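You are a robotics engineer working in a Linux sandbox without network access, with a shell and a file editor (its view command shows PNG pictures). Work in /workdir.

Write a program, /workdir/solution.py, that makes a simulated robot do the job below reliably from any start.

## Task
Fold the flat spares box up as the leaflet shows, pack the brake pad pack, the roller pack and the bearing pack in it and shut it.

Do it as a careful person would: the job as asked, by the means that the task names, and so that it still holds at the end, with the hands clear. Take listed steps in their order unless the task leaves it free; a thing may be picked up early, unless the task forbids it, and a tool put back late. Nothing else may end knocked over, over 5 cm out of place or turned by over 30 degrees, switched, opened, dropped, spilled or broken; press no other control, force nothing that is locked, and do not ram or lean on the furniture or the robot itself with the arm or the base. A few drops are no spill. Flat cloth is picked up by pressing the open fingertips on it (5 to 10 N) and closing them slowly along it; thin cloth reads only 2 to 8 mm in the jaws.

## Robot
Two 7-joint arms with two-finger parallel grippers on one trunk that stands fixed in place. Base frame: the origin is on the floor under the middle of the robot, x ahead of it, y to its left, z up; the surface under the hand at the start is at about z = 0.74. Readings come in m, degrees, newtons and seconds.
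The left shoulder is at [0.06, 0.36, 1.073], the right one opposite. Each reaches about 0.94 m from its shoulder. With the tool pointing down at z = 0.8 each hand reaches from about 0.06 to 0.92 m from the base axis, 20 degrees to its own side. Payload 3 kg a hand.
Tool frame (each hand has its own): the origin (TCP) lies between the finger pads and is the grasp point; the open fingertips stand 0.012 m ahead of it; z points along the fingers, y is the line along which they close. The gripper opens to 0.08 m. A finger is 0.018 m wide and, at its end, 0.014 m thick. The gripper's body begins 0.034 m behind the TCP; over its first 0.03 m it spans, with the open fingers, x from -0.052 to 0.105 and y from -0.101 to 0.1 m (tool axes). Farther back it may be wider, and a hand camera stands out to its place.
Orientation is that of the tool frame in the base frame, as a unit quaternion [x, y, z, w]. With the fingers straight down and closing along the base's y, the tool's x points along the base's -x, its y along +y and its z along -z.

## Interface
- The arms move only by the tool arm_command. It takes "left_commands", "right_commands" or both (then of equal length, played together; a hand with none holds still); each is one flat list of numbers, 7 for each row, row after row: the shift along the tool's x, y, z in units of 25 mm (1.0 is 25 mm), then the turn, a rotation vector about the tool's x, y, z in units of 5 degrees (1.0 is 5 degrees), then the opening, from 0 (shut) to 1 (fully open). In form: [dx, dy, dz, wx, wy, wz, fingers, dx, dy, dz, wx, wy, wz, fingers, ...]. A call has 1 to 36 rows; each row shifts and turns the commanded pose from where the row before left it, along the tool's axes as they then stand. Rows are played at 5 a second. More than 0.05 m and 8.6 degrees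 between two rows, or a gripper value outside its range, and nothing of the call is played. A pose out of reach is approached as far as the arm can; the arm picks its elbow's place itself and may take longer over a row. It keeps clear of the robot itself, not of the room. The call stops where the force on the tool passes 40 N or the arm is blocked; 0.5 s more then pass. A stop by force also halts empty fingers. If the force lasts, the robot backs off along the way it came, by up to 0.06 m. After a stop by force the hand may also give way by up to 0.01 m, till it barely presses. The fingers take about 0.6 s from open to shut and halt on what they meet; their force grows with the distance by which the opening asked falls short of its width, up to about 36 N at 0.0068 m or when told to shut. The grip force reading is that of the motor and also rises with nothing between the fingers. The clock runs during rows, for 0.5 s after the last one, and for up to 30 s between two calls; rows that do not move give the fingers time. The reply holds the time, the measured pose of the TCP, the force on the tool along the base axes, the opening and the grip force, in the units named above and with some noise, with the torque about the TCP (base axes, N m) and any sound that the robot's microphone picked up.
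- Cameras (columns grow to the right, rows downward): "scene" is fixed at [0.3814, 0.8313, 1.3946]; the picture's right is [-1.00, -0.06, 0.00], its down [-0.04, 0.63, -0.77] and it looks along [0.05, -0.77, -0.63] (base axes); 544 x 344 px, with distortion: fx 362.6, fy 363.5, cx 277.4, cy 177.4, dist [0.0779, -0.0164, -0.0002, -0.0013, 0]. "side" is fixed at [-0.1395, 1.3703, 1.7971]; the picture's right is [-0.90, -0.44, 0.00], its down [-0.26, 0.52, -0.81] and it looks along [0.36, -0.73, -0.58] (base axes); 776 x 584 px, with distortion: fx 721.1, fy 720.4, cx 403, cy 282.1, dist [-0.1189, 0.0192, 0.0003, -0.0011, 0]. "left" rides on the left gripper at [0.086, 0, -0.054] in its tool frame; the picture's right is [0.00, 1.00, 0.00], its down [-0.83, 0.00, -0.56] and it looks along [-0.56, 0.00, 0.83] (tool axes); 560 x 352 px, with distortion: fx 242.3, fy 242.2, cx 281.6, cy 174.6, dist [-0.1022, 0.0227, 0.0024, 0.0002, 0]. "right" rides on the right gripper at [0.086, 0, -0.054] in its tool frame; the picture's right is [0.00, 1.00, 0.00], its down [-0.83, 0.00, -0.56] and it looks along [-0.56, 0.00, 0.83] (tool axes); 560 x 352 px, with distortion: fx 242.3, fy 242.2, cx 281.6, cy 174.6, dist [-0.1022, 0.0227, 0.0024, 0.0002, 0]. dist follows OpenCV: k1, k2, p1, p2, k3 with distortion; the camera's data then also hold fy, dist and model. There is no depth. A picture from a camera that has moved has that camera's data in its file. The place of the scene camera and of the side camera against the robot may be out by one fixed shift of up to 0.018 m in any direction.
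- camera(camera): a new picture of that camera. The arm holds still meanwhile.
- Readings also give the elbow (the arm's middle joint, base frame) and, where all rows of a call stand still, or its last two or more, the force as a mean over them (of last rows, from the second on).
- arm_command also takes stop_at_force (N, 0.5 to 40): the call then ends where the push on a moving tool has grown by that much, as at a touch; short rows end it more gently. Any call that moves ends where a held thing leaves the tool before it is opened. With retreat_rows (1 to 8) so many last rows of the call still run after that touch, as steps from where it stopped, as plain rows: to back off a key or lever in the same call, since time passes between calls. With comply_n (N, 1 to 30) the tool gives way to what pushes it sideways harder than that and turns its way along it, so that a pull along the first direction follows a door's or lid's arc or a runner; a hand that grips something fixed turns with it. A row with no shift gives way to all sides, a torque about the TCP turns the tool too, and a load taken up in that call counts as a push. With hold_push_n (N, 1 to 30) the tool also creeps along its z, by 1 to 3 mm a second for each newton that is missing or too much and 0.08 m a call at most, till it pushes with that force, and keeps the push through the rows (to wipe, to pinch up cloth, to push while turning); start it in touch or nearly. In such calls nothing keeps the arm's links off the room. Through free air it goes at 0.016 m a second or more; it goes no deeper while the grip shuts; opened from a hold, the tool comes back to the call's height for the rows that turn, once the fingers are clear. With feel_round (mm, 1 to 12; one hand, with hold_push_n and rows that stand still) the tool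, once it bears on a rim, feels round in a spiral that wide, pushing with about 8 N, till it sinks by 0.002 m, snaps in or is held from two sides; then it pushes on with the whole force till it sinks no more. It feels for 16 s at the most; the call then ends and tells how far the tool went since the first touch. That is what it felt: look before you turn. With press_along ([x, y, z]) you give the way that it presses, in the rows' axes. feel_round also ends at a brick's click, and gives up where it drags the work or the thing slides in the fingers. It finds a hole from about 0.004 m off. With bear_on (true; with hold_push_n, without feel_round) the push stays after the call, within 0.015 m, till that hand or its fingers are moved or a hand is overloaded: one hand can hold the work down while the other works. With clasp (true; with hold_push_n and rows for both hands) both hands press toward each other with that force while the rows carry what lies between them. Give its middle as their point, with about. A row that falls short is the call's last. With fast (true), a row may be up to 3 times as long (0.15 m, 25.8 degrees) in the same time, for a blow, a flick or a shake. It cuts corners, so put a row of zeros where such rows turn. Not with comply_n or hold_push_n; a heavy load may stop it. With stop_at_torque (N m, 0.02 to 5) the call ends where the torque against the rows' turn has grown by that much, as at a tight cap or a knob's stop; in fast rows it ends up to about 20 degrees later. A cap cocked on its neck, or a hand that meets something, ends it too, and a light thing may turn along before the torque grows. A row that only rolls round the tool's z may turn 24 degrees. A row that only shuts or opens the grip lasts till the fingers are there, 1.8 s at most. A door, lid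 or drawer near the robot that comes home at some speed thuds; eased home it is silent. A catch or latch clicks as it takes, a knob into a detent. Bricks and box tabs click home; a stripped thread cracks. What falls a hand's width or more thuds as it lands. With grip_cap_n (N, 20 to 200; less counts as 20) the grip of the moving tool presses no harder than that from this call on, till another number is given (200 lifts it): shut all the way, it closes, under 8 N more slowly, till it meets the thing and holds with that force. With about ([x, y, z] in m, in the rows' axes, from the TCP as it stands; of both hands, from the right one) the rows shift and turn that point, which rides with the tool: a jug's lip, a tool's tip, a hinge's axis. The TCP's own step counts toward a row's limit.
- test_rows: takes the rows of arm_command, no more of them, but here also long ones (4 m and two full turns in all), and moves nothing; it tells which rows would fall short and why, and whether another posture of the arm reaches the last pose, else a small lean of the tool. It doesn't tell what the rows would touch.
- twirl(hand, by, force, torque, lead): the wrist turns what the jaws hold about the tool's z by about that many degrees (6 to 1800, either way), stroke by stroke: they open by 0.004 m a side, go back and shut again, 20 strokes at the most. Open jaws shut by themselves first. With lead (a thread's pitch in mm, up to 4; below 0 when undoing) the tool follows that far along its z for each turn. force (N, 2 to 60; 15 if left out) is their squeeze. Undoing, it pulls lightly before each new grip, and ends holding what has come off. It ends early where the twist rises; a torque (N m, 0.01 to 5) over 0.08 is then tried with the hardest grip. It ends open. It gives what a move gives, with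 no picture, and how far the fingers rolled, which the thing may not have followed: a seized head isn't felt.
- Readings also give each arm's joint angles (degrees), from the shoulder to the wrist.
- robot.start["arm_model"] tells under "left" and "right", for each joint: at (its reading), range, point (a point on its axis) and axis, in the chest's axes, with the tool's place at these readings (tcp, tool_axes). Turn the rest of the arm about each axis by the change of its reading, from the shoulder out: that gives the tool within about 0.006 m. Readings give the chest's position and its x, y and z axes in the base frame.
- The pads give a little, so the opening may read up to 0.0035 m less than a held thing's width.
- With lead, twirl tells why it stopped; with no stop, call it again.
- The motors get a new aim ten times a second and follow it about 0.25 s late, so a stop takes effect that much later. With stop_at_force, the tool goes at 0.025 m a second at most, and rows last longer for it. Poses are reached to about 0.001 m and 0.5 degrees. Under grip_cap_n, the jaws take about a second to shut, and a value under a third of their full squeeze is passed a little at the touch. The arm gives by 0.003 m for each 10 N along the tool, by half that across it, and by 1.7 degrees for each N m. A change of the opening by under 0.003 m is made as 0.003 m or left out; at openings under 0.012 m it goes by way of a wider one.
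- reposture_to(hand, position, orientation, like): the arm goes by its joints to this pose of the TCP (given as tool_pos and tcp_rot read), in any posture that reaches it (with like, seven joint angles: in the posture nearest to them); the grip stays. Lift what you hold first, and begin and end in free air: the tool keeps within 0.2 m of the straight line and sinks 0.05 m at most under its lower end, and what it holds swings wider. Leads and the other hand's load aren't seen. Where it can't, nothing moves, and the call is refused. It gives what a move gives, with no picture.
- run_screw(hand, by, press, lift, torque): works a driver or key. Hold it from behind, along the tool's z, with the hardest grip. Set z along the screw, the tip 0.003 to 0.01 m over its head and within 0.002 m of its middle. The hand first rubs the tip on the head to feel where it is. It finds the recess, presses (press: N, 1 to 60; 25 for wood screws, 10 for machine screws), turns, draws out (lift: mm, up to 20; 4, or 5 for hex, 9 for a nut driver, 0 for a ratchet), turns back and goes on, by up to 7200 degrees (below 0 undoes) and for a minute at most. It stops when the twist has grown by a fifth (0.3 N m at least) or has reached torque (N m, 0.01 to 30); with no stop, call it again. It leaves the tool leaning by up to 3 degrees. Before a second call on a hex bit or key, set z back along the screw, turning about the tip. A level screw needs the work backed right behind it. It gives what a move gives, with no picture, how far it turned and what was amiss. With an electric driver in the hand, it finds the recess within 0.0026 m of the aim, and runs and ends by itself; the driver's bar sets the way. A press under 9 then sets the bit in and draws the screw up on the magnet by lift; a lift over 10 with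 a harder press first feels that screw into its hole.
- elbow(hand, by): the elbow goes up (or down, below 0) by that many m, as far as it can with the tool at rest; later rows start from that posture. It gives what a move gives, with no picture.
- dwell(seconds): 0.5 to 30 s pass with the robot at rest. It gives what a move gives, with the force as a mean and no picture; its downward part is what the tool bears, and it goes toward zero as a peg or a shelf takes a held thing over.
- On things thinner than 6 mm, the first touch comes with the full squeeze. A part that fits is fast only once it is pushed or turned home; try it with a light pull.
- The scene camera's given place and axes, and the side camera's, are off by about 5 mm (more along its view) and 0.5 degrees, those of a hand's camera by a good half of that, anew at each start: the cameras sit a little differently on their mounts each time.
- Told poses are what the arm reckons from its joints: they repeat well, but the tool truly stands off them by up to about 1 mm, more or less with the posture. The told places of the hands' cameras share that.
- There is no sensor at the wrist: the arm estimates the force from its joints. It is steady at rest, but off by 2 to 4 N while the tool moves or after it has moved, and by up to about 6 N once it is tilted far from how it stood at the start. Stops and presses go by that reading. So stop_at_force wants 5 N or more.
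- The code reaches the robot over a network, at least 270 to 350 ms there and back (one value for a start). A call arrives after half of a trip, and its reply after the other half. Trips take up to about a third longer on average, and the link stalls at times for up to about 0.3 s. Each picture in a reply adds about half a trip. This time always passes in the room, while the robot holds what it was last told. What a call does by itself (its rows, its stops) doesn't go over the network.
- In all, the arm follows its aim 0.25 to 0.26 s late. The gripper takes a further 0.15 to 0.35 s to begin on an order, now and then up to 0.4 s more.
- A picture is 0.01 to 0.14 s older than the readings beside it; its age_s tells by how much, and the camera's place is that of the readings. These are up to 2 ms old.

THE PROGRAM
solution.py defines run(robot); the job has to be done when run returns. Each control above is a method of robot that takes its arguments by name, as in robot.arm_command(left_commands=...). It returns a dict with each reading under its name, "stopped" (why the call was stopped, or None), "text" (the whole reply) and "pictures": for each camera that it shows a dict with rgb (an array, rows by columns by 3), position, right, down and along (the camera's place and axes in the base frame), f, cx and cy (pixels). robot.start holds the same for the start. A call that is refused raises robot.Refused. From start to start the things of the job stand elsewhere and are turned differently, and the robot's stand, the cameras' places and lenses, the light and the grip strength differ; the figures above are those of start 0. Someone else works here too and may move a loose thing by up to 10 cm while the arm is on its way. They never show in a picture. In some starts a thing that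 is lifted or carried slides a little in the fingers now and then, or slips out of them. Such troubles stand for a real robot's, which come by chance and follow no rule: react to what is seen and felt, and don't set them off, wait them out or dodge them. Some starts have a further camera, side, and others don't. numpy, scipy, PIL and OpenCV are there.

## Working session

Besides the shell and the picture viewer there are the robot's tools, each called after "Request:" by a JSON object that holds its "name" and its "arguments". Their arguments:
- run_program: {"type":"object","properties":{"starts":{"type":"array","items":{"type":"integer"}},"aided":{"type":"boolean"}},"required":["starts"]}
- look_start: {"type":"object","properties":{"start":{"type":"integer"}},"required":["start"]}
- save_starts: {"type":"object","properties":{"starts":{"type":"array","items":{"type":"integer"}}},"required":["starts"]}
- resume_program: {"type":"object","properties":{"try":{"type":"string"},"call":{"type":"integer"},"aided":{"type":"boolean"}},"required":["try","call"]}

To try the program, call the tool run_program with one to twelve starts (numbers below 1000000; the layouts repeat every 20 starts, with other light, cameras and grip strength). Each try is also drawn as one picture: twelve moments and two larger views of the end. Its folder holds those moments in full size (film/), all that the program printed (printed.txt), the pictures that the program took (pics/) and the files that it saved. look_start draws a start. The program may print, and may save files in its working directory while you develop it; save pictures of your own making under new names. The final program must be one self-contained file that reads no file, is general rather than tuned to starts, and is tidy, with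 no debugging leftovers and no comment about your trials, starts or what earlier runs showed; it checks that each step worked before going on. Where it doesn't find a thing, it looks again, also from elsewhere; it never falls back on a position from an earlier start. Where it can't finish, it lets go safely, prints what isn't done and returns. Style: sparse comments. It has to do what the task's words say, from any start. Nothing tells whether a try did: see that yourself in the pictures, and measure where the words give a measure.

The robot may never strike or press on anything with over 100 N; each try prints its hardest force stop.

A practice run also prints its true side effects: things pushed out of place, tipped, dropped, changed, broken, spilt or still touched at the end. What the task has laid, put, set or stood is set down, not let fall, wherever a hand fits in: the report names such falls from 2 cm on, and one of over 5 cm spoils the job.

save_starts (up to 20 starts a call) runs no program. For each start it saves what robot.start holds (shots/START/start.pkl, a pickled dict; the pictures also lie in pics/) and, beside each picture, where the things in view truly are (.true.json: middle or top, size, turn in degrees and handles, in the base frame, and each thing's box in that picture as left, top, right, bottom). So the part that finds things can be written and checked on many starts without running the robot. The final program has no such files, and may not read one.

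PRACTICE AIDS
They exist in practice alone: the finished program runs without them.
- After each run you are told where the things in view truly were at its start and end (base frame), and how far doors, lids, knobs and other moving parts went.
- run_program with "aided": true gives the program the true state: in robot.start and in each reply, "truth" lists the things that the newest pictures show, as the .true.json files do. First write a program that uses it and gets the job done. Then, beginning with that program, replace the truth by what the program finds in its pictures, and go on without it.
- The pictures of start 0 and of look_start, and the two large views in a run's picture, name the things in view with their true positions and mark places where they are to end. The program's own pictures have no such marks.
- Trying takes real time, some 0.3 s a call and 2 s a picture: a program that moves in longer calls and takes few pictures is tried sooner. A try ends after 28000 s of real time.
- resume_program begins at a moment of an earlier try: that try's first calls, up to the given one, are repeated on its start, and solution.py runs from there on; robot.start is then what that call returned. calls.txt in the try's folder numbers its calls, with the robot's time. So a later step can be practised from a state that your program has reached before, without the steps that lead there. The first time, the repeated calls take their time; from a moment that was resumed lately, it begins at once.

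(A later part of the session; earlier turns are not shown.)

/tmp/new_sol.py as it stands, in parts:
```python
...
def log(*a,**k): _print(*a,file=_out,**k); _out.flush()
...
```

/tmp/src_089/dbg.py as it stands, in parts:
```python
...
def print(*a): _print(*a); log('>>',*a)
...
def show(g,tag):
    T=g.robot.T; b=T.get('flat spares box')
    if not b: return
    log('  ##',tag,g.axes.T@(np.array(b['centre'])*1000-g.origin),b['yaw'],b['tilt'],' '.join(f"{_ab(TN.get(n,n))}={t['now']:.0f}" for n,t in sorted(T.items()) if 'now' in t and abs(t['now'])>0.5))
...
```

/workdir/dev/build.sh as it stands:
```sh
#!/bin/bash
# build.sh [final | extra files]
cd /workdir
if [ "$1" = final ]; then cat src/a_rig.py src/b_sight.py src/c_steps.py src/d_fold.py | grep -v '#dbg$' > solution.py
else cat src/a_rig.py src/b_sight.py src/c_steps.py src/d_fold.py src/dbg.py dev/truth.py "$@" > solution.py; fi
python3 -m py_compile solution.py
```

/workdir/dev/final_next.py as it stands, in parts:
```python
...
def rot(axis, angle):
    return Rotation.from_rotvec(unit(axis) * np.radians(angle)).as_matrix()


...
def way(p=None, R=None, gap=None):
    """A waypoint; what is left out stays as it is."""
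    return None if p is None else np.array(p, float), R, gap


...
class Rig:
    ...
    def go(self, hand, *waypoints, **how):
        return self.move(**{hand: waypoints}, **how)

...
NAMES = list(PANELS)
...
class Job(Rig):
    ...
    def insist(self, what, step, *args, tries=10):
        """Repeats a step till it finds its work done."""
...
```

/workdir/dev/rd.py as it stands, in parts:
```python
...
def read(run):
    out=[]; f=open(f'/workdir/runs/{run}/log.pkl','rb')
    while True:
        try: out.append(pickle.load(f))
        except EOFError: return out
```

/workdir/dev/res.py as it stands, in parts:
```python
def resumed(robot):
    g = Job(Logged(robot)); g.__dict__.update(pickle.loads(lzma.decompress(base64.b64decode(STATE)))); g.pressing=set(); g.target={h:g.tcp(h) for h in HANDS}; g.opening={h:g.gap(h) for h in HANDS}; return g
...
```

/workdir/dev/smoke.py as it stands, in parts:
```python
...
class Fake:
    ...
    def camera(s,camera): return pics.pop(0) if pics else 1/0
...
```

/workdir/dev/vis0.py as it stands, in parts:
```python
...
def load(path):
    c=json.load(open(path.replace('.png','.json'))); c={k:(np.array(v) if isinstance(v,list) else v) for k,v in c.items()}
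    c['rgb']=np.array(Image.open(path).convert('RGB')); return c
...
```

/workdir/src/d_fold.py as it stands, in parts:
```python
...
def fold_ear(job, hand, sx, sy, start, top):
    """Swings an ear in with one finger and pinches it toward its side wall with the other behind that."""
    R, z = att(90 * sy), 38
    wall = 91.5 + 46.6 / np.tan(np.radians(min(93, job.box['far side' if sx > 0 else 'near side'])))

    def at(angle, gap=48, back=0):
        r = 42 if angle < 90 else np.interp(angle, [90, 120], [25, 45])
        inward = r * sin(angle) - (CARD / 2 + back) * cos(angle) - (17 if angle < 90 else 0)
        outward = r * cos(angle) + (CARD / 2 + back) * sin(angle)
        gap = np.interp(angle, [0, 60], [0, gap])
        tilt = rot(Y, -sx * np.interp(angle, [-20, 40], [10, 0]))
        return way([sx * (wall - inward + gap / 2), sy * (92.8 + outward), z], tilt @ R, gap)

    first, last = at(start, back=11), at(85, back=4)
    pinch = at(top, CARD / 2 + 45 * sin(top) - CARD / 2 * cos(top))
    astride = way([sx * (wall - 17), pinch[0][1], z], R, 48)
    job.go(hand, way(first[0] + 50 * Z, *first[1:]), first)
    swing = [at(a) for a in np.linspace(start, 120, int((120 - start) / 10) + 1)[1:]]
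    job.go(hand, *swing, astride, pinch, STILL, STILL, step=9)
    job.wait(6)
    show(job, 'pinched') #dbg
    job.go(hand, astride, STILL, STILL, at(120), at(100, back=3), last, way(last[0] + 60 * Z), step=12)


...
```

```bash
cd /workdir && grep -H "passed its limit" runs/08[1-9]*/printed.txt runs/09*/printed.txt | sed -E 's/runs\///; s/\/printed.txt//; s/: the force on the tool passed its limit at/ /; s/\(the readings.*//' | cut -c1-150; echo; grep -l "passed its limit" runs/*/trace.txt | tail; cat src/dbg.py
```

```text
081_start11:Not done yet: lock the inner wall (stopped in row 2 (left hand)  40 N 
081_start14:Not done yet: fold in the back ears (stopped in row 15 (left hand)  48 N 
087_start21:Not done yet: fold up the front wall (stopped in row 9 (left hand)  40 N 
087_start22:Not done yet: fold up the far side wall (stopped in row 6 (right hand)  40 N 
087_start24:Not done yet: fold in the front ears (stopped in row 7 (right hand)  40 N 
087_start24:Not done yet: shut the lid (stopped in row 2 (right hand)  40 N 
087_start27:Not done yet: shut the lid (stopped in row 2 (right hand)  40 N 
089_start103:Not done yet: fold up the far side wall (stopped in row 8 (right hand)  40 N 
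089_start104:Not done yet: fold up the front wall (stopped in row 9 (left hand)  40 N 
089_start105:Not done yet: fold in the back ears (stopped in row 12 (right hand)  40 N 
092_start112:Not done yet: slide the blank within reach of both hands (stopped in row 13 (left hand)  40 N 
092_start113:Not done yet: slide the blank within reach of both hands (stopped in row 17 (left hand)  40 N 
092_start115:Not done yet: fold up the front wall (stopped in row 9 (left hand)  40 N 
092_start116:Not done yet: lock the inner wall (stopped in row 2 (left hand)  40 N 
092_start116:Not done yet: lock the inner wall (stopped in row 1 (left hand)  40 N 
092_start119:Not done yet: fold up the front wall (stopped in row 9 (left hand)  40 N 
095_start116:<run_path>.Trouble: stopped in row 6 (right hand)  44 N 
097_start121:Not done yet: slide the blank within reach of both hands (stopped in row 36 (left hand)  40 N 
097_start123:Not done yet: slide the blank within reach of both hands (stopped in row 4 (right hand)  40 N 
097_start124:Not done yet: fold in the front ears (stopped in row 7 (right hand)  40 N 
097_start125:Not done yet: fold in the back ears (stopped in row 12 (right hand)  40 N 
097_start129:Not done yet: fold up the flap (stopped in row 3 (left hand)  40 N 

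runs/072_start12/trace.txt
runs/074_start11/trace.txt
runs/074_start13/trace.txt
runs/074_start2/trace.txt
runs/081_start11/trace.txt
runs/081_start14/trace.txt
runs/087_start21/trace.txt
runs/087_start22/trace.txt
runs/087_start24/trace.txt
runs/087_start27/trace.txt


np.set_printoptions(precision=1,suppress=True,linewidth=200)
import pickle,sys,types
_m=sys.modules['sol']=types.ModuleType('sol')
for _c in (Mounts,Box,Table,Bench,Pack,Load): _c.__module__='sol'; setattr(_m,_c.__name__,_c)
_out=open('trace.txt','w')
def log(*a,**k): _print(*a,file=_out,**k); _out.flush()
_print=print
def print(*a): _print(*a); log('>>',*a)
class Logged:
    def __init__(s,robot):
        s._r=robot; s.start=robot.start; s.Refused=robot.Refused; s._f=open('log.pkl','wb'); s.T={}; s.now={}; s.n=0; s._put('start',{},robot.start)
    def _put(s,n,kw,out):
        pickle.dump((n,kw,out),s._f); s._f.flush()
        new={t['name'].replace('flat spares box ',''):t for t in out.get('truth',[])}; s.T.update(new)
        if n!='camera': s.now={}
        s.now.update(new)
    def __getattr__(s,n):
        def call(**kw):
            out=getattr(s._r,n)(**kw); s.n+=1; s._put(n,kw,out); return out
        return call
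_ab=lambda n:''.join(w[0] for w in n.split()) if n!='lid' else n
def show(g,tag):
    T=g.robot.T; b=T.get('flat spares box')
    if not b: return
    log('  ##',tag,g.axes.T@(np.array(b['centre'])*1000-g.origin),b['yaw'],b['tilt'],' '.join(f"{_ab(TN.get(n,n))}={t['now']:.0f}" for n,t in sorted(T.items()) if 'now' in t and abs(t['now'])>0.5))
_look=Job.look
def _dlook(g,*a,**k):
    r=_look(g,*a,**k); B=g.box; s=f"LOOK c{g.robot.n} t{g.reply['t']:.0f} {B.place()} {B.matched:.0f}/{B.in_sight:.0f}"
    loose={n for q in a for n in q}
    if 'flat spares box' in g.robot.T:
        T=true_box(g.robot.T,g.robot.now); d=B.state-T.state
        s+=f" err {d[[0,1,3]]} "+' '.join('%s %.0f%+.0f'%(_ab(n),T[n],d[4+i]) for i,n in enumerate(NAMES) if n in loose or abs(d[4+i])>4)
    else: s+=' '+' '.join('%s %.0f'%(_ab(n),B[n]) for n in NAMES if n in loose)
    log(s); return r
Job.look=_dlook
_insist=Job.insist
def _dinsist(g,what,*a,**k):
    log(f"== {what} c{g.robot.n} t{g.reply['t']:.0f}",*[f"{swivel(h,g.reply[h+'_joint angles']):.0f}" for h in HANDS])
    pickle.dump({k:v for k,v in g.__dict__.items() if k not in('robot','reply')},open(f'job_{g.robot.n}.pkl','wb'))
    return _insist(g,what,*a,**k)
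Job.insist=_dinsist
_run=run
def run(robot): _run(Logged(robot))
```

```bash
cd /workdir && cat > dev/stops.py <<'EOF'
import pickle,sys,numpy as np
np.set_printoptions(precision=1,suppress=True,linewidth=200)
for run in sys.argv[1:]:
    f=open(f'runs/{run}/log.pkl','rb'); L=[]
    while True:
        try: n,kw,out=pickle.load(f)
        except EOFError: break
        out={k:v for k,v in out.items() if k not in('pictures','truth')}; L.append((n,kw,out))
    for i,(n,kw,out) in enumerate(L):
        if out.get('stopped') and 'passed its limit' in out['stopped']:
            h='left' if '(left' in out['stopped'] else 'right'
            print(run,i,out['stopped'][:32])
            for j in range(i-5,i+1):
                n,kw,o=L[j]
                if n=='camera': continue
                print('   ',j,n[:5],{k[0]:len(v)//7 for k,v in kw.items() if 'commands' in k},np.array(o[h+'_tool_pos'])*1000,np.array(o[h+'_contact_force']),'%.0f'%np.linalg.norm(o[h+'_contact_force']),np.array(o[h+'_joint angles']).round(0))
EOF
python3 dev/stops.py 081_start11 087_start21 087_start22 087_start24 087_start27 081_start14
```

```text
081_start11 234 stopped in row 2 (left hand): th
    229 arm_c {'r': 2} [478.6 213.8 756.1] [-0.1 -0.4 22.5] 23 [-58.  57.  59. 139. -88.  36.  -1.]
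    230 arm_c {'r': 2} [478.6 213.8 756.1] [ 0.  -0.6 22.4] 22 [-58.  57.  59. 139. -88.  36.  -1.]
    231 dwell {} [478.7 213.8 756.1] [ 0.  -0.6 22.5] 23 [-58.  57.  59. 139. -88.  36.  -1.]
    232 arm_c {'r': 13} [478.7 213.8 756.1] [-1.6  0.1 23.7] 24 [-58.  57.  59. 140. -88.  36.  -1.]
    233 arm_c {'r': 3} [478.7 213.8 756.1] [-1.9  0.2 24.3] 24 [-58.  57.  59. 140. -88.  36.  -1.]
    234 arm_c {'l': 5, 'r': 5} [478.  214.4 756.6] [-2.9  1.4  5. ] 6 [-58.  57.  59. 140. -88.  36.  -1.]
087_start21 220 stopped in row 9 (left hand): th
    215 arm_c {'r': 3} [383.6 200.2 756.4] [ 0.4  4.1 21.1] 21 [ -66.   60.   62.  152. -100.   41.    2.]
    217 arm_c {'r': 5} [383.6 200.2 756.4] [-0.4  3.8 22.1] 22 [ -66.   60.   62.  152. -100.   41.    2.]
    218 arm_c {'r': 36} [383.6 200.1 756.4] [-0.4  4.7 21.9] 22 [ -66.   60.   62.  152. -100.   41.    2.]
    219 dwell {} [383.6 200.1 756.4] [-0.1  4.1 21.9] 22 [ -66.   60.   62.  152. -100.   41.    2.]
    220 arm_c {'r': 9} [383.1 200.5 756.8] [0.1 1.2 1.1] 2 [ -66.   60.   62.  152. -100.   41.    2.]
087_start22 77 stopped in row 6 (right hand): t
    72 arm_c {'l': 2} [406.4  40.  757.7] [-0.6 -4.3 22.3] 23 [ -6.  48.  50. 128. -97.  36.  96.]
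    73 arm_c {'l': 2} [406.4  40.  757.7] [-0.5 -4.1 22.4] 23 [ -6.  48.  50. 128. -97.  36.  96.]
    74 arm_c {'l': 6} [406.3  40.  757.7] [-0.7 -4.2 22.3] 23 [ -6.  48.  50. 128. -97.  36.  96.]
    75 arm_c {'l': 2} [406.2  40.1 757.7] [-0.8 -4.2 22.4] 23 [ -6.  48.  50. 128. -97.  36.  96.]
    76 arm_c {'l': 2} [406.2  40.1 757.7] [-1.  -4.1 22.4] 23 [ -6.  48.  50. 128. -97.  36.  96.]
    77 arm_c {'l': 14} [405.1  39.9 758.3] [ 0.5 -1.6  1.7] 2 [ -6.  48.  50. 128. -96.  36.  96.]
087_start24 149 stopped in row 7 (right hand): t
    145 arm_c {'l': 4} [490.4 -88.9 882.6] [-0.8 -1.1 -0.1] 1 [-38.  33.  69. 133. -46.  44. -38.]
    146 arm_c {'l': 8} [490.4 -88.8 882.6] [-0.2 -0.3 -0.3] 0 [-38.  33.  69. 133. -46.  44. -38.]
    147 arm_c {'l': 3} [490.3 -88.9 882.7] [-0.1 -0.3 -0.1] 0 [-38.  33.  69. 133. -46.  44. -38.]
    148 arm_c {'l': 2} [490.3 -88.9 882.7] [-0.2 -0.3  0. ] 0 [-38.  33.  69. 133. -46.  44. -38.]
    149 arm_c {'r': 7} [625.1 -27.5 793.5] [ 0.2  0.4 -0.4] 1 [-12.  54.  47. 104. -64.  41. -32.]
087_start24 428 stopped in row 2 (right hand): t
    423 arm_c {'r': 2} [493.2 -72.8 808.6] [-4.7 -1.4 23. ] 24 [-33.  47.  60. 130. -61.  37. -28.]
    424 dwell {} [493.4 -72.7 808.4] [-3.9 -1.3 22.8] 23 [-33.  47.  60. 130. -61.  37. -28.]
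    425 arm_c {'l': 8} [493.5 -72.7 808.4] [-1.9 -0.1 22.5] 23 [-33.  47.  60. 130. -61.  36. -28.]
    426 arm_c {'l': 36} [493.6 -72.6 808.4] [-2.  -0.2 22.3] 22 [-33.  47.  59. 130. -61.  36. -28.]
    427 arm_c {'l': 7} [493.6 -72.6 808.4] [-1.4 -0.3 21. ] 21 [-33.  47.  59. 130. -61.  36. -28.]
    428 arm_c {'r': 2} [494.2 -73.7 808.7] [ 0.1 -1.7  2.6] 3 [-33.  47.  60. 130. -61.  37. -28.]
087_start27 402 stopped in row 2 (right hand): t
    397 arm_c {'r': 2} [493.3 -73.2 808.1] [-1.7 -2.5 24.5] 25 [-40.  59.  67. 129. -72.  46. -23.]
    398 dwell {} [493.3 -73.1 808.1] [-1.4 -2.1 24.3] 24 [-40.  59.  67. 129. -72.  46. -23.]
    399 arm_c {'l': 8} [493.4 -73.  808.1] [-1.2 -1.6 24.2] 24 [-40.  59.  67. 129. -72.  46. -23.]
    400 arm_c {'l': 36} [493.5 -72.9 808.1] [-1.1 -1.6 24.5] 25 [-40.  59.  67. 129. -72.  46. -23.]
    401 arm_c {'l': 7} [493.5 -72.8 808.1] [-2.3 -0.6 24.3] 24 [-40.  59.  67. 129. -72.  46. -23.]
    402 arm_c {'r': 2} [494.1 -73.7 808.6] [1.1 0.9 3. ] 3 [-40.  58.  67. 129. -72.  47. -24.]
081_start14 53 stopped in row 22 (left hand): t
    48 arm_c {'l': 2} [437.7 372.9 756.7] [-3.1  4.1 11.9] 13 [-79.  55.  66. 147. -92.  60. -19.]
    49 arm_c {'r': 4} [437.8 372.9 756.7] [-3.6  4.3 12.7] 14 [-79.  55.  66. 147. -92.  60. -19.]
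    50 arm_c {'r': 8} [437.8 372.9 756.7] [-2.9  4.  11.9] 13 [-79.  55.  66. 147. -92.  60. -19.]
    51 arm_c {'r': 3} [437.8 372.9 756.7] [-2.6  4.  11.7] 13 [-79.  55.  66. 147. -92.  60. -19.]
    52 arm_c {'r': 2} [437.8 372.9 756.7] [-2.5  4.  11.7] 13 [-79.  55.  66. 147. -92.  60. -19.]
    53 arm_c {'l': 22, 'r': 22} [443.3 243.9 757. ] [-1.2 -1.6 -0.9] 2 [-59.  61.  68. 141. -86.  66.   2.]
081_start14 129 stopped in row 13 (right hand): 
    124 arm_c {'r': 4} [ 517.2 -105.4  766.7] [-1.8  2.1  2.4] 4 [-32.  50.  52. 127. -60.  32. -42.]
    125 arm_c {'r': 8} [ 517.5 -106.5  756.3] [-2.4 -2.  11.8] 12 [-30.  51.  50. 126. -61.  32. -41.]
    126 arm_c {'r': 3} [ 517.5 -106.4  756.2] [-4.2 -3.2 19.7] 20 [-30.  51.  50. 126. -61.  32. -41.]
    127 arm_c {'r': 2} [ 517.5 -106.4  756.1] [-5.4 -4.1 25.2] 26 [-30.  51.  50. 126. -61.  32. -41.]
    128 arm_c {'l': 7} [ 517.5 -106.4  756.1] [-5.4 -3.4 24.9] 26 [-30.  51.  50. 126. -61.  32. -41.]
    129 arm_c {'l': 26} [ 518.9 -106.1  756.6] [-1.2  1.3  0.4] 2 [-30.  51.  50. 126. -61.  32. -41.]
081_start14 135 stopped in row 15 (left hand): t
    130 arm_c {'r': 3} [341.6 160.3 790.6] [-1.5 -0.1 -0.6] 2 [-54.  45.  70. 156. -83.  42.  16.]
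    131 arm_c {'l': 15} [374.3  96.8 790.2] [ 0.4 -0.6 -0.6] 1 [-41.  50.  68. 146. -80.  46.  18.]
    132 dwell {} [374.2  96.9 790.2] [ 0.2 -0.3 -0.5] 1 [-41.  50.  68. 146. -80.  46.  18.]
    133 arm_c {'l': 14} [352.6 143.2 850.2] [-1.9  1.2 -1. ] 2 [-63.  43.  86. 156. -70.  47.   9.]
    134 arm_c {'l': 9} [573.2 223.  794.8] [ 2.4  7.5 10.9] 13 [-50.  53.  62. 128. -85.  46.  -4.]
    135 arm_c {'l': 25} [533.3 207.1 797.3] [-0.4  0.8  0.8] 1 [-51.  52.  64. 132. -75.  49.  -5.]
```

```bash
cd /workdir && grep -n -A14 "== fold in the front ears" runs/087_start24/trace.txt | cut -c1-260; ls runs/087_start24/pics | sed -n 60,100p | grep png | tr '\n' ' '; cat dev/mont.py; sed -n 140,165p runs/087_start24/calls.txt
```

```text
49:== fold in the front ears c141 t297 50 36
50-LOOK c144 t301 [460.3  58.7  11.5] 168/188 err [-0.7 -0.3  0. ] ffe -34-0 nfe -39-1
51-  press left [0.2 0.2 8.2] [-0.5  4.3 24.3] 0.9999999999999999
52->> Not done yet: fold in the front ears (stopped in row 7 (right hand): the force on the tool passed its limit at 40 N (the readings are from after the stop); the commanded pose is now the measured one).
53-LOOK c155 t320 [460.1  58.9  11.5] 170/188 err [-0.8 -0.1  0.1] ffe -34-0 nfe -39-0
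54-  press left [-0.2  0.2  6.6] [ 0.6  3.6 23.1] 1.1
55-  ## pinched [ 0.9 -0.1  1. ] 11.0 0 nbe=92 nfe=-39 ns=88 fbe=95 ffe=138 fs=89
56-  ## pinched [ 0.9 -0.1  2. ] 11.0 0 nbe=92 nfe=139 ns=87 fbe=95 ffe=81 fs=87
57-LOOK c170 t369 [460.4  58.9  11.5] 149/177 err [-0.7 -0.2  0.1] ffe 81+0 nfe 82+1
58-== fold up the front wall c170 t369 52 30
59-LOOK c173 t373 [460.4  58.6  11.6] 115/145 err [-0.7 -0.4  0.1] nfe 82+5 fw 0+2
60-  press left [0.  0.4 7.9] [ 0.3  3.6 26.3] 2.4
61-  lift right lev 0.5 z 1.4 edge -1.2 give 3.5 push 7.4
62-  top r -1.6 [ 0.4 -8.5  1.3]
63-  lift right lev 0.5 z 0.6 edge 0.2 give 3.7 push 8.0
155_right.png 174_left.png 175_right.png 177_left.png 178_right.png 189_left.png 190_right.png 207_left.png 208_right.png 210_left.png 211_right.png 239_right.png 246_left.png 247_right.png 249_left.png 250_right.png 279_left.png 280_right.png 284_left.png 285_right.png 295_left.png import sys,glob,numpy as np
from PIL import Image
fs=sys.argv[2:]; n=int(sys.argv[1]); ims=[Image.open(f).convert('RGB').resize((560,352)) for f in fs]
while len(ims)%n: ims.append(Image.new('RGB',(560,352)))
Image.fromarray(np.vstack([np.hstack([np.array(i) for i in ims[k:k+n]]) for k in range(0,len(ims),n)])).save('/tmp/a.png')
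140 297.4 s camera
141 297.9 s camera
142 300.9 s arm_command
143 301.3 s camera
144 302.1 s camera
145 305.1 s arm_command
146 307.5 s arm_command
147 309.1 s arm_command
148 310.3 s arm_command
149 312.8 s arm_command
150 314.3 s arm_command
151 316.1 s arm_command
152 318.2 s arm_command
153 320.2 s arm_command
154 320.7 s camera
155 321.2 s camera
156 324.0 s arm_command
157 326.5 s arm_command
158 328.0 s arm_command
159 330.2 s arm_command
160 335.9 s arm_command
161 342.8 s dwell
162 346.2 s arm_command
163 348.9 s arm_command
164 354.9 s arm_command
165 361.7 s dwell
```

```bash
cd /workdir && grep -n "class Table" -A62 src/b_sight.py; grep -o "leaflet middle[^;]*;[^;]*" runs/097_start124/*.txt | head -2; python3 - <<'EOF'
import json,glob
for s in (4,14):
    for f in sorted(glob.glob(f'/workdir/shots/{s}/**/*.true.json',recursive=True))[:4]:
        d=json.load(open(f)); d=d if isinstance(d,list) else d.get('things',d)
        for t in d:
            if 'leaflet' in t['name']: print(s,t); break
        else: continue
        break
EOF
```

```text
416:class Table:
417-    """The table's top as far as it was seen; how far each place is from its edge, and from the leaflet."""
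418-
419-    def __init__(self, views, box):
420-        card, maps = distance(footprint(box.outlines())), [from_above(view) for view in views]
421-        bare, beside = np.zeros(card.shape, bool), (card > 8) & (card < 50)
422-        for hand in HANDS:
423-            own = [m for m, view in zip(maps, views) if view.hand == hand]
424-            usual = np.median(np.vstack([colour[shown & beside] for colour, shown in own]), axis=0)
425-            for colour, shown in own:
426-                bare |= shown & (np.abs(colour - usual) < 0.09).all(2) & (np.abs((colour - usual).sum(2)) < 0.13)
427-        bare = cv2.medianBlur(np.uint8(bare | (card <= 8)), 5)
428-        labels = cv2.connectedComponents(bare)[1]
429-        self.top = footprint([GRID[(labels == labels[cells(box.state)]) & (card > 35)]])
430-        self.near, self.from_edge = GRID[self.top][:, 0].min(), distance(~self.top)
431-        _, labels, stats, _ = cv2.connectedComponentsWithStats(
432-            cv2.morphologyEx(np.uint8(self.top & (bare == 0)), cv2.MORPH_OPEN, np.ones((5, 5), np.uint8)))
433-        leaflet = (labels > 0) & (stats[labels, cv2.CC_STAT_AREA] * CELL ** 2 > 160 ** 2)
434-        self.from_leaflet = np.minimum(distance(leaflet), 1000) - distance(~leaflet)
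435-
436-
437-class Pack:
438-    """A pack as it lies: its middle, its yaw and its size along its own axes."""
439-
440-    def __init__(self, name, at, yaw, size):
441-        self.name, self.at, self.yaw, self.size = name, np.array(at, float), yaw, np.array(size, float)
442-
443-    def corners(self):
444-        return block(*np.outer(self.size, [-0.5, 0.5])) @ rot(Z, self.yaw).T + self.at
445-
446-
447-def sightings(view, name, z):
448-    """Where the patches of the pack's colour lie, if at height z, and how many pixels they have."""
449-    mask = np.uint8(PACKS[name][1](*cv2.split(cv2.GaussianBlur(view.log, (0, 0), 0.7))))
450-    mask = cv2.morphologyEx(mask, cv2.MORPH_OPEN, np.ones((3, 3), np.uint8))
451-    _, _, stats, middles = cv2.connectedComponentsWithStats(mask)
452-    found = [(view.on_plane(middle, z), count) for middle, count in zip(middles[1:], stats[1:, cv2.CC_STAT_AREA])]
453-    return [(p, count) for p, count in found if 25 < count < 9000 * (view.focal[0] / np.linalg.norm(p - view.eye)) ** 2]
454-
455-
456-def evidence(view, name, points, bodies, in_tray):
457-    """How much the picture speaks for the pack at these points: its colour does most; labels, glare and all that the
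458-    colour encloses less."""
459-    pixels = view.project(points)
460-    shown = view.inside(pixels, 1)
461-    shown[shown] = view.clear(points[shown], bodies)
462-    log = view.sample(view.log, pixels)
463-    colour, light = hue(log), log[..., 1]
464-    tests = {n: test(*cv2.split(log)) for n, (_, test) in PACKS.items()}
465-    plain = shown & ~np.any(list(tests.values()), 0)
466-    card, score = plain & is_card(colour), np.where(plain, 0.7, -1)
467-    for ground, alike, brighter in [(card, 0.09, np.inf)] + [(plain & ~card & (light < 5.2), 0.13, 0.3)] * (not in_tray):
468-        if ground.sum() > 1500:
469-            score[(np.abs(colour - np.median(colour[ground], 0)) < alike).all(-1)
470-                  & (light < np.median(light[ground]) + brighter)] = -1
471-    _, labels, stats, _ = cv2.connectedComponentsWithStats(np.uint8(tests[name] & shown))
472-    if len(stats) > 1:
473-        score[footprint([points[labels == 1 + stats[1:, cv2.CC_STAT_AREA].argmax()]], points[0, 0], score.shape, FINE)] = 0.7
474-    return np.where(tests[name], 1.2, score) * shown
475-
476-
477-def find_pack(name, views, area, floor=0, bodies=()):
478-    """The pack, lying in this area on any of its faces; or None."""
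4 {'name': 'leaflet', 'centre': [0.776, 0.161, 0.873], 'size': [0.42, 0.193, 0.265], 'yaw': -98.0, 'tilt': 0, 'foot_top_z': [0.74, 1.005], 'box': [109, 124, 450, 359]}
14 {'name': 'leaflet', 'centre': [0.795, 0.275, 0.873], 'size': [0.42, 0.193, 0.265], 'yaw': -81.0, 'tilt': 0, 'foot_top_z': [0.74, 1.005], 'box': [124, 143, 455, 360]}
```

```bash
cd /workdir && python3 dev/mont.py 2 runs/087_start24/pics/174_left.png runs/087_start24/pics/175_right.png; python3 - <<'EOF'
import pickle,sys,numpy as np
from scipy.spatial.transform import Rotation as Ro
np.set_printoptions(precision=1,suppress=True,linewidth=200)
f=open('/workdir/runs/087_start24/log.pkl','rb'); L=[]
while True:
    try: n,kw,out=pickle.load(f)
    except EOFError: break
    L.append((n,kw,{k:v for k,v in out.items() if k not in('pictures','truth')}))
for j in (148,149,158,159,160):
    n,kw,o=L[j]; print(j,np.array(o['right_tool_pos'])*1000,Ro.from_quat(o['right_tcp_rot']).as_matrix().T.round(2).tolist(),o['right_contact_force'],o['right_torque'],o['right_finger_gap'],o.get('heard'),o['stopped'])
print(L[149][2]['text'][:900])
print(np.array(L[149][1]['right_commands']).reshape(-1,7))
EOF
```

```text
148 [490.3 -88.9 882.7] [[0.2, -0.98, -0.0], [-0.98, -0.2, -0.0], [-0.0, 0.0, -1.0]] [-0.2, -0.3, 0.0] [-0.05, -0.04, -0.03] 0.0488 None None
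149 [625.1 -27.5 793.5] [[0.21, -0.98, -0.0], [-0.96, -0.2, -0.17], [0.17, 0.04, -0.99]] [0.2, 0.4, -0.4] [-0.24, -0.04, 0.01] 0.0 None stopped in row 7 (right hand): the force on the tool passed its limit at 40 N (the readings are from after the stop); the commanded pose is now the measured one
158 [490.  -88.2 883.1] [[0.2, -0.98, -0.0], [-0.98, -0.2, 0.0], [-0.0, -0.0, -1.0]] [0.2, -0.9, 1.0] [0.11, -0.06, 0.01] 0.0477 None None
159 [624.3 -28.1 789.7] [[0.19, -0.98, 0.0], [-0.97, -0.19, -0.18], [0.17, 0.03, -0.98]] [-0.5, 0.8, 0.6] [-0.13, -0.02, -0.05] 0.0 None None
160 [549.2  15.6 790.9] [[0.2, -0.98, -0.0], [-0.98, -0.2, 0.0], [-0.0, -0.0, -1.0]] [-1.1, 0.7, 1.0] [-0.14, -0.23, -0.08] 0.0326 None None
t: 312.8
left_tool_pos: [0.4269, 0.2224, 0.7564]
left_tcp_rot: [0.63, 0.772, -0.055, 0.067]
left_contact_force: [-0.7, 0.0, 2.6]
left_torque: [-0.1, -0.06, 0.22]
left_finger_gap: 0.0759
left_grip_force: 0.0
left_joint angles: [-66.1, 59.2, 61.6, 147.4, -94.4, 39.5, -3.7]
left_elbow: [0.245, 0.5969, 1.2011]
right_tool_pos: [0.6251, -0.0275, 0.7935]
right_tcp_rot: [0.774, -0.628, 0.054, -0.067]
right_contact_force: [0.2, 0.4, -0.4]
right_torque: [-0.24, -0.04, 0.01]
right_finger_gap: 0.0
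right_grip_force: 0.0
right_joint angles: [-12.5, 53.6, 46.6, 104.2, -64.5, 41.2, -31.8]
right_elbow: [0.3539, -0.3642, 1.2149]
right joints allow a turn about the tool's z of: [220.0, -180.0]
chest position: [0.0001, 0.0002, 1.0731]
chest axes: [[1.0, 0.0, -0.0001], [0.0, 1.0, -0.0002], [0.0001, 0.0002, 1.0]]
stops so far: 1, the hardest at 40 N
stopped in row 7 (right hand): the force on the tool passed 
[[-0.3 -1.2  0.3  0.4 -0.  -0.   0. ]
 [-0.3 -1.1  0.4  0.4 -0.  -0.   0. ]
 [-0.3 -1.1  0.4  0.4 -0.  -0.   0. ]
 [-0.3 -1.1  0.5  0.4 -0.  -0.   0. ]
 [-0.3 -1.1  0.5  0.4 -0.  -0.   0. ]
 [-0.   0.2  1.   0.  -0.   0.   0. ]
 [-0.   0.2  1.   0.   0.   0.   0. ]]
```

View /tmp/a.png

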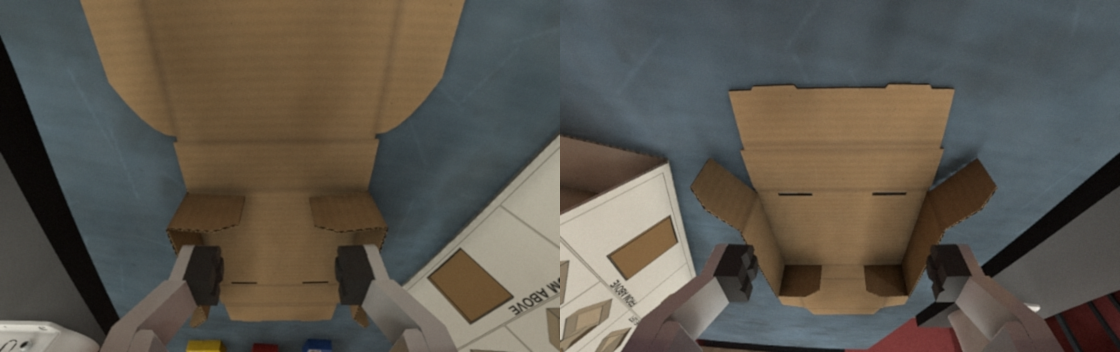

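```bash
cd /workdir && python3 - <<'EOF'
import pickle,glob,numpy as np
for run in sorted(glob.glob('/workdir/runs/08[17]_*/log.pkl')):
    f=open(run,'rb'); i=0; last=None; s=run.split('/')[-2]
    while True:
        try: n,kw,out=pickle.load(f)
        except EOFError: break
        for t in out.get('truth',[]):
            if t['name']=='leaflet':
                v=(t['centre'],t['yaw'],t['tilt'])
                if v!=last: s+=f' c{i}:{v}'; last=v
        i+=1
    print(s)
EOF
```

```text
081_start0 c0:([0.738, 0.221, 0.873], -100.0, 0)
081_start11 c0:([0.89, 0.227, 0.873], -86.0, 0)
081_start12 c0:([0.715, 0.253, 0.873], -92.0, 0) c106:([0.72, 0.254, 0.873], -90.0, 0)
081_start13 c0:([0.749, 0.195, 0.873], -99.0, 0)
081_start14 c0:([0.795, 0.275, 0.873], -81.0, 0)
081_start15 c0:([0.754, 0.231, 0.873], -102.0, 0) c86:([0.758, 0.232, 0.873], -101.0, 0)
081_start17 c57:([0.851, 0.18, 0.873], -80.0, 0)
081_start19 c0:([0.779, 0.248, 0.873], -90.0, 0)
087_start21 c0:([0.751, 0.251, 0.873], -102.0, 0) c286:([0.754, 0.251, 0.873], -101.0, 0)
087_start22 c0:([0.822, 0.07, 0.873], -86.0, 0)
087_start23 c0:([0.751, 0.285, 0.873], -78.0, 0)
087_start24 c0:([0.776, 0.161, 0.873], -98.0, 0) c239:([0.777, 0.161, 0.873], -98.0, 0)
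087_start25 c0:([0.721, 0.184, 0.873], -87.0, 0) c84:([0.722, 0.184, 0.873], -87.0, 0)
087_start26 c0:([0.79, 0.178, 0.873], -87.0, 0)
087_start27 c0:([0.835, 0.12, 0.873], -85.0, 0)
087_start28 c0:([0.713, 0.267, 0.873], -88.0, 0)
087_start29 c0:([0.87, 0.255, 0.873], -80.0, 0)
087_start30 c0:([0.823, 0.163, 0.873], -95.0, 0)
```

```bash
cd /workdir && python3 - <<'EOF'
p='src/d_fold.py'; s=open(p).read()
s=s.replace("tilt = rot(Y, -sx * np.interp(angle, [-20, 40], [10, 0]))","tilt = rot(Y, -sx * np.interp(angle, [-35, -20, 40], [18 if sx > 0 else 10, 10, 0]))")
s=s.replace("    job.go(hand, way(first[0] + 50 * Z, *first[1:]), first)\n    swing","    job.go(hand, *[way(first[0] + up * Z, *first[1:]) for up in (50, 32, 20, 12, 5, 0)])\n    swing")
open(p,'w').write(s)
EOF
cat dev/mk.sh; cat > /tmp/b.py <<'EOF'
job.watched = set()
job.insist('ears', fold_ears, 'front')
print([(t['centre'], t['yaw']) for t in job.robot.camera(camera='scene')['truth'] if t['name'] == 'leaflet'])
EOF
ls runs/087_start24/job_1*
```

```text
#!/bin/bash
# mk.sh RUN CALL body.py : debug build that starts from a saved job state
cd /workdir
python3 - "$1" "$2" <<'P'
import sys,base64,lzma
d=open(f'/workdir/runs/{sys.argv[1]}/job_{sys.argv[2]}.pkl','rb').read()
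open('/tmp/state.py','w').write("\n\nimport base64,lzma\nSTATE=%r\n"%base64.b64encode(lzma.compress(d)).decode())
P
dev/build.sh /tmp/state.py dev/res.py "$3"; ls -la solution.py
runs/087_start24/job_119.pkl
runs/087_start24/job_12.pkl
runs/087_start24/job_141.pkl
runs/087_start24/job_170.pkl
```

```bash
cd /workdir && cat dev/res.py; cat > /tmp/b.py <<'EOF'


def work(job):
    job.watched = set()
    job.insist('ears', fold_ears, 'front')
    print([(t['centre'], t['yaw']) for t in job.robot.camera(camera='scene')['truth'] if t['name'] == 'leaflet'])
    print({n: round(job.box[n]) for n in NAMES})
EOF
dev/mk.sh 087_start24 141 /tmp/b.py
```

```text
def resumed(robot):
    g = Job(Logged(robot)); g.__dict__.update(pickle.loads(lzma.decompress(base64.b64decode(STATE)))); g.pressing=set(); g.target={h:g.tcp(h) for h in HANDS}; g.opening={h:g.gap(h) for h in HANDS}; return g
def st(g, t):
    T = g.robot.T; n = lambda k: T[k]['now'] if k in T else -1
    log(t, 'fw %.1f wt %.1f iw %.1f' % tuple(n(k) for k in ('front wall', 'wall top', 'inner wall')), g.tip('right')[0], g.force('right'), 'gap %.1f' % g.gap('right'), g.reply['right_grip_force'], g.heard)
-rw-r--r-- 1 agent agent 161555 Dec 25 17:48 solution.py
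```

```bash
cd /workdir && cat > /tmp/b.py <<'EOF'


def run(robot):
    job = resumed(robot)
    job.watched = set()
    job.insist('ears', fold_ears, 'front')
    print([(t['centre'], t['yaw']) for t in job.robot.camera(camera='scene')['truth'] if t['name'] == 'leaflet'])
    print({n: round(job.box[n]) for n in NAMES})
EOF
dev/mk.sh 087_start24 141 /tmp/b.py
```

```text
-rw-r--r-- 1 agent agent 161581 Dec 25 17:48 solution.py
```

Request:
{"name": "resume_program", "arguments": {"try": "087_start24", "call": 141, "aided": true}}

```text
start 24: the program ran to its end; ended at 354 s after 19 calls; force stops 0; side effects: none; picture: runs/098_start24/film.png
truly, at the start (base frame, m): flat spares box middle [0.491, 0.104, 0.741], turned -5.0 degrees; brake pad pack middle [0.353, -0.164, 0.75], turned 145.0 degrees; flat spares box inside top [0.491, 0.106, 0.743], turned -5.0 degrees; roller pack middle [0.375, -0.283, 0.75], turned -162.0 degrees; bearing pack middle [0.473, -0.189, 0.749], turned -166.0 degrees; flat spares box back wall middle [0.501, 0.217, 0.741], turned to -0.0 degrees (shut 90.0, open 0.0); flat spares box right back ear middle [0.618, 0.206, 0.741], turned to 0.0 degrees (shut 90.0, open 0.0); leaflet middle [0.776, 0.161, 0.873], turned -98.0 degrees; flat spares box right side middle [0.608, 0.094, 0.741], turned to 0.0 degrees (shut 90.0, open 0.0); flat spares box lid middle [0.511, 0.325, 0.741], turned to 0.0 degrees (shut 90.0, open 0.0); flat spares box inner wall middle [0.475, -0.067, 0.741], turned to -0.0 degrees (shut 90.0, open 0.0); flat spares box right lid wing middle [0.618, 0.318, 0.741], turned to 0.0 degrees (shut 90.0, open 0.0); flat spares box left back ear middle [0.383, 0.227, 0.741], turned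 to 0.0 degrees (shut 90.0, open 0.0); flat spares box wall top middle [0.478, -0.038, 0.741], turned to -0.0 degrees (shut 90.0, open 0.0); flat spares box left side middle [0.373, 0.115, 0.741], turned to 0.0 degrees (shut 90.0, open 0.0); flat spares box left lid wing middle [0.404, 0.338, 0.741], turned to 0.0 degrees (shut 90.0, open 0.0)
truly, at the end (base frame, m): flat spares box middle [0.46, 0.058, 0.742], turned 11.0 degrees; brake pad pack middle [0.491, -0.289, 0.75], turned 90.0 degrees; flat spares box inside top [0.46, 0.06, 0.743], turned 11.0 degrees; roller pack middle [0.375, -0.283, 0.75], turned -162.0 degrees; bearing pack middle [0.591, -0.233, 0.749], turned 180.0 degrees; flat spares box wall top middle [0.488, -0.082, 0.742], turned to -0.2 degrees (shut 90.0, open 0.0); flat spares box inner wall middle [0.493, -0.111, 0.741], turned to 0.2 degrees (shut 90.0, open 0.0); flat spares box right front ear middle [0.54, -0.016, 0.77], turned to 79.6 degrees (shut 90.0, open 0.0); flat spares box left front ear middle [0.414, -0.04, 0.77], turned to 81.5 degrees (shut 90.0, open 0.0); flat spares box front wall middle [0.482, -0.053, 0.742], turned to 0.0 degrees (shut 90.0, open 0.0); flat spares box lid middle [0.417, 0.275, 0.741], turned to 0.1 degrees (shut 90.0, open 0.0); flat spares box back wall middle [0.438, 0.169, 0.742], turned to -0.1 degrees (shut 90.0, open 0.0); flat spares box left back ear middle [0.381, 0.126, 0.77], turned to 92.4 degrees (shut 90.0, open 0.0); flat spares box right back ear middle [0.507, 0.15, 0.77], turned to 95.0 degrees (shut 90.0, open 0.0); flat spares box left lid wing middle [0.311, 0.258, 0.742], turned to 0.2 degrees (shut 90.0, open 0.0); flat spares box right lid wing middle [0.522, 0.299, 0.742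], turned to 0.2 degrees (shut 90.0, open 0.0)
truly, parts that move: flat spares box back wall turns from 90 (shut) to 0 (open) degrees: -0 at the start, -0.1 to 0.1 on the way, -0.1 at the end; flat spares box right back ear turns from 90 (shut) to 0 (open) degrees: 0 at the start, -61.6 to 159.2 on the way, 95 at the end; flat spares box right side turns from 90 (shut) to 0 (open) degrees: 0 at the start, 0 to 156.2 on the way, 85.9 at the end; flat spares box lid turns from 90 (shut) to 0 (open) degrees: 0 at the start, -0.1 to 0.1 on the way, 0.1 at the end; flat spares box inner wall turns from 90 (shut) to 0 (open) degrees: -0 at the start, -0 to 0.2 on the way, 0.2 at the end; flat spares box right lid wing turns from 90 (shut) to 0 (open) degrees: 0 at the start, 0 to 0.2 on the way, 0.2 at the end; flat spares box left back ear turns from 90 (shut) to 0 (open) degrees: 0 at the start, -69.6 to 157.7 on the way, 92.4 at the end; flat spares box wall top turns from 90 (shut) to 0 (open) degrees: -0 at the start, -0.2 to 0.4 on the way, -0.2 at the end
[]
{'base': 0, 'far side': 87, 'near side': 88, 'far back ear': 96, 'near back ear': 94, 'far front ear': 79, 'near front ear': 82, 'front wall': 2, 'wall top': -1, 'inner wall': -1, 'back wall': 0, 'lid': 0, 'far wing': 0, 'near wing': 0, 'flap': 0}
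```

```bash
cd /workdir && dev/build.sh final && diff dev/final_097.py solution.py; cp solution.py dev/final_099.py; grep -c "#dbg\|log(\|show(" solution.py
```

```text
1204c1204
<         tilt = rot(Y, -sx * np.interp(angle, [-20, 40], [10, 0]))
---
>         tilt = rot(Y, -sx * np.interp(angle, [-35, -20, 40], [18 if sx > 0 else 10, 10, 0]))
1210c1210
<     job.go(hand, way(first[0] + 50 * Z, *first[1:]), first)
---
>     job.go(hand, *[way(first[0] + up * Z, *first[1:]) for up in (50, 32, 20, 12, 5, 0)])
1
```

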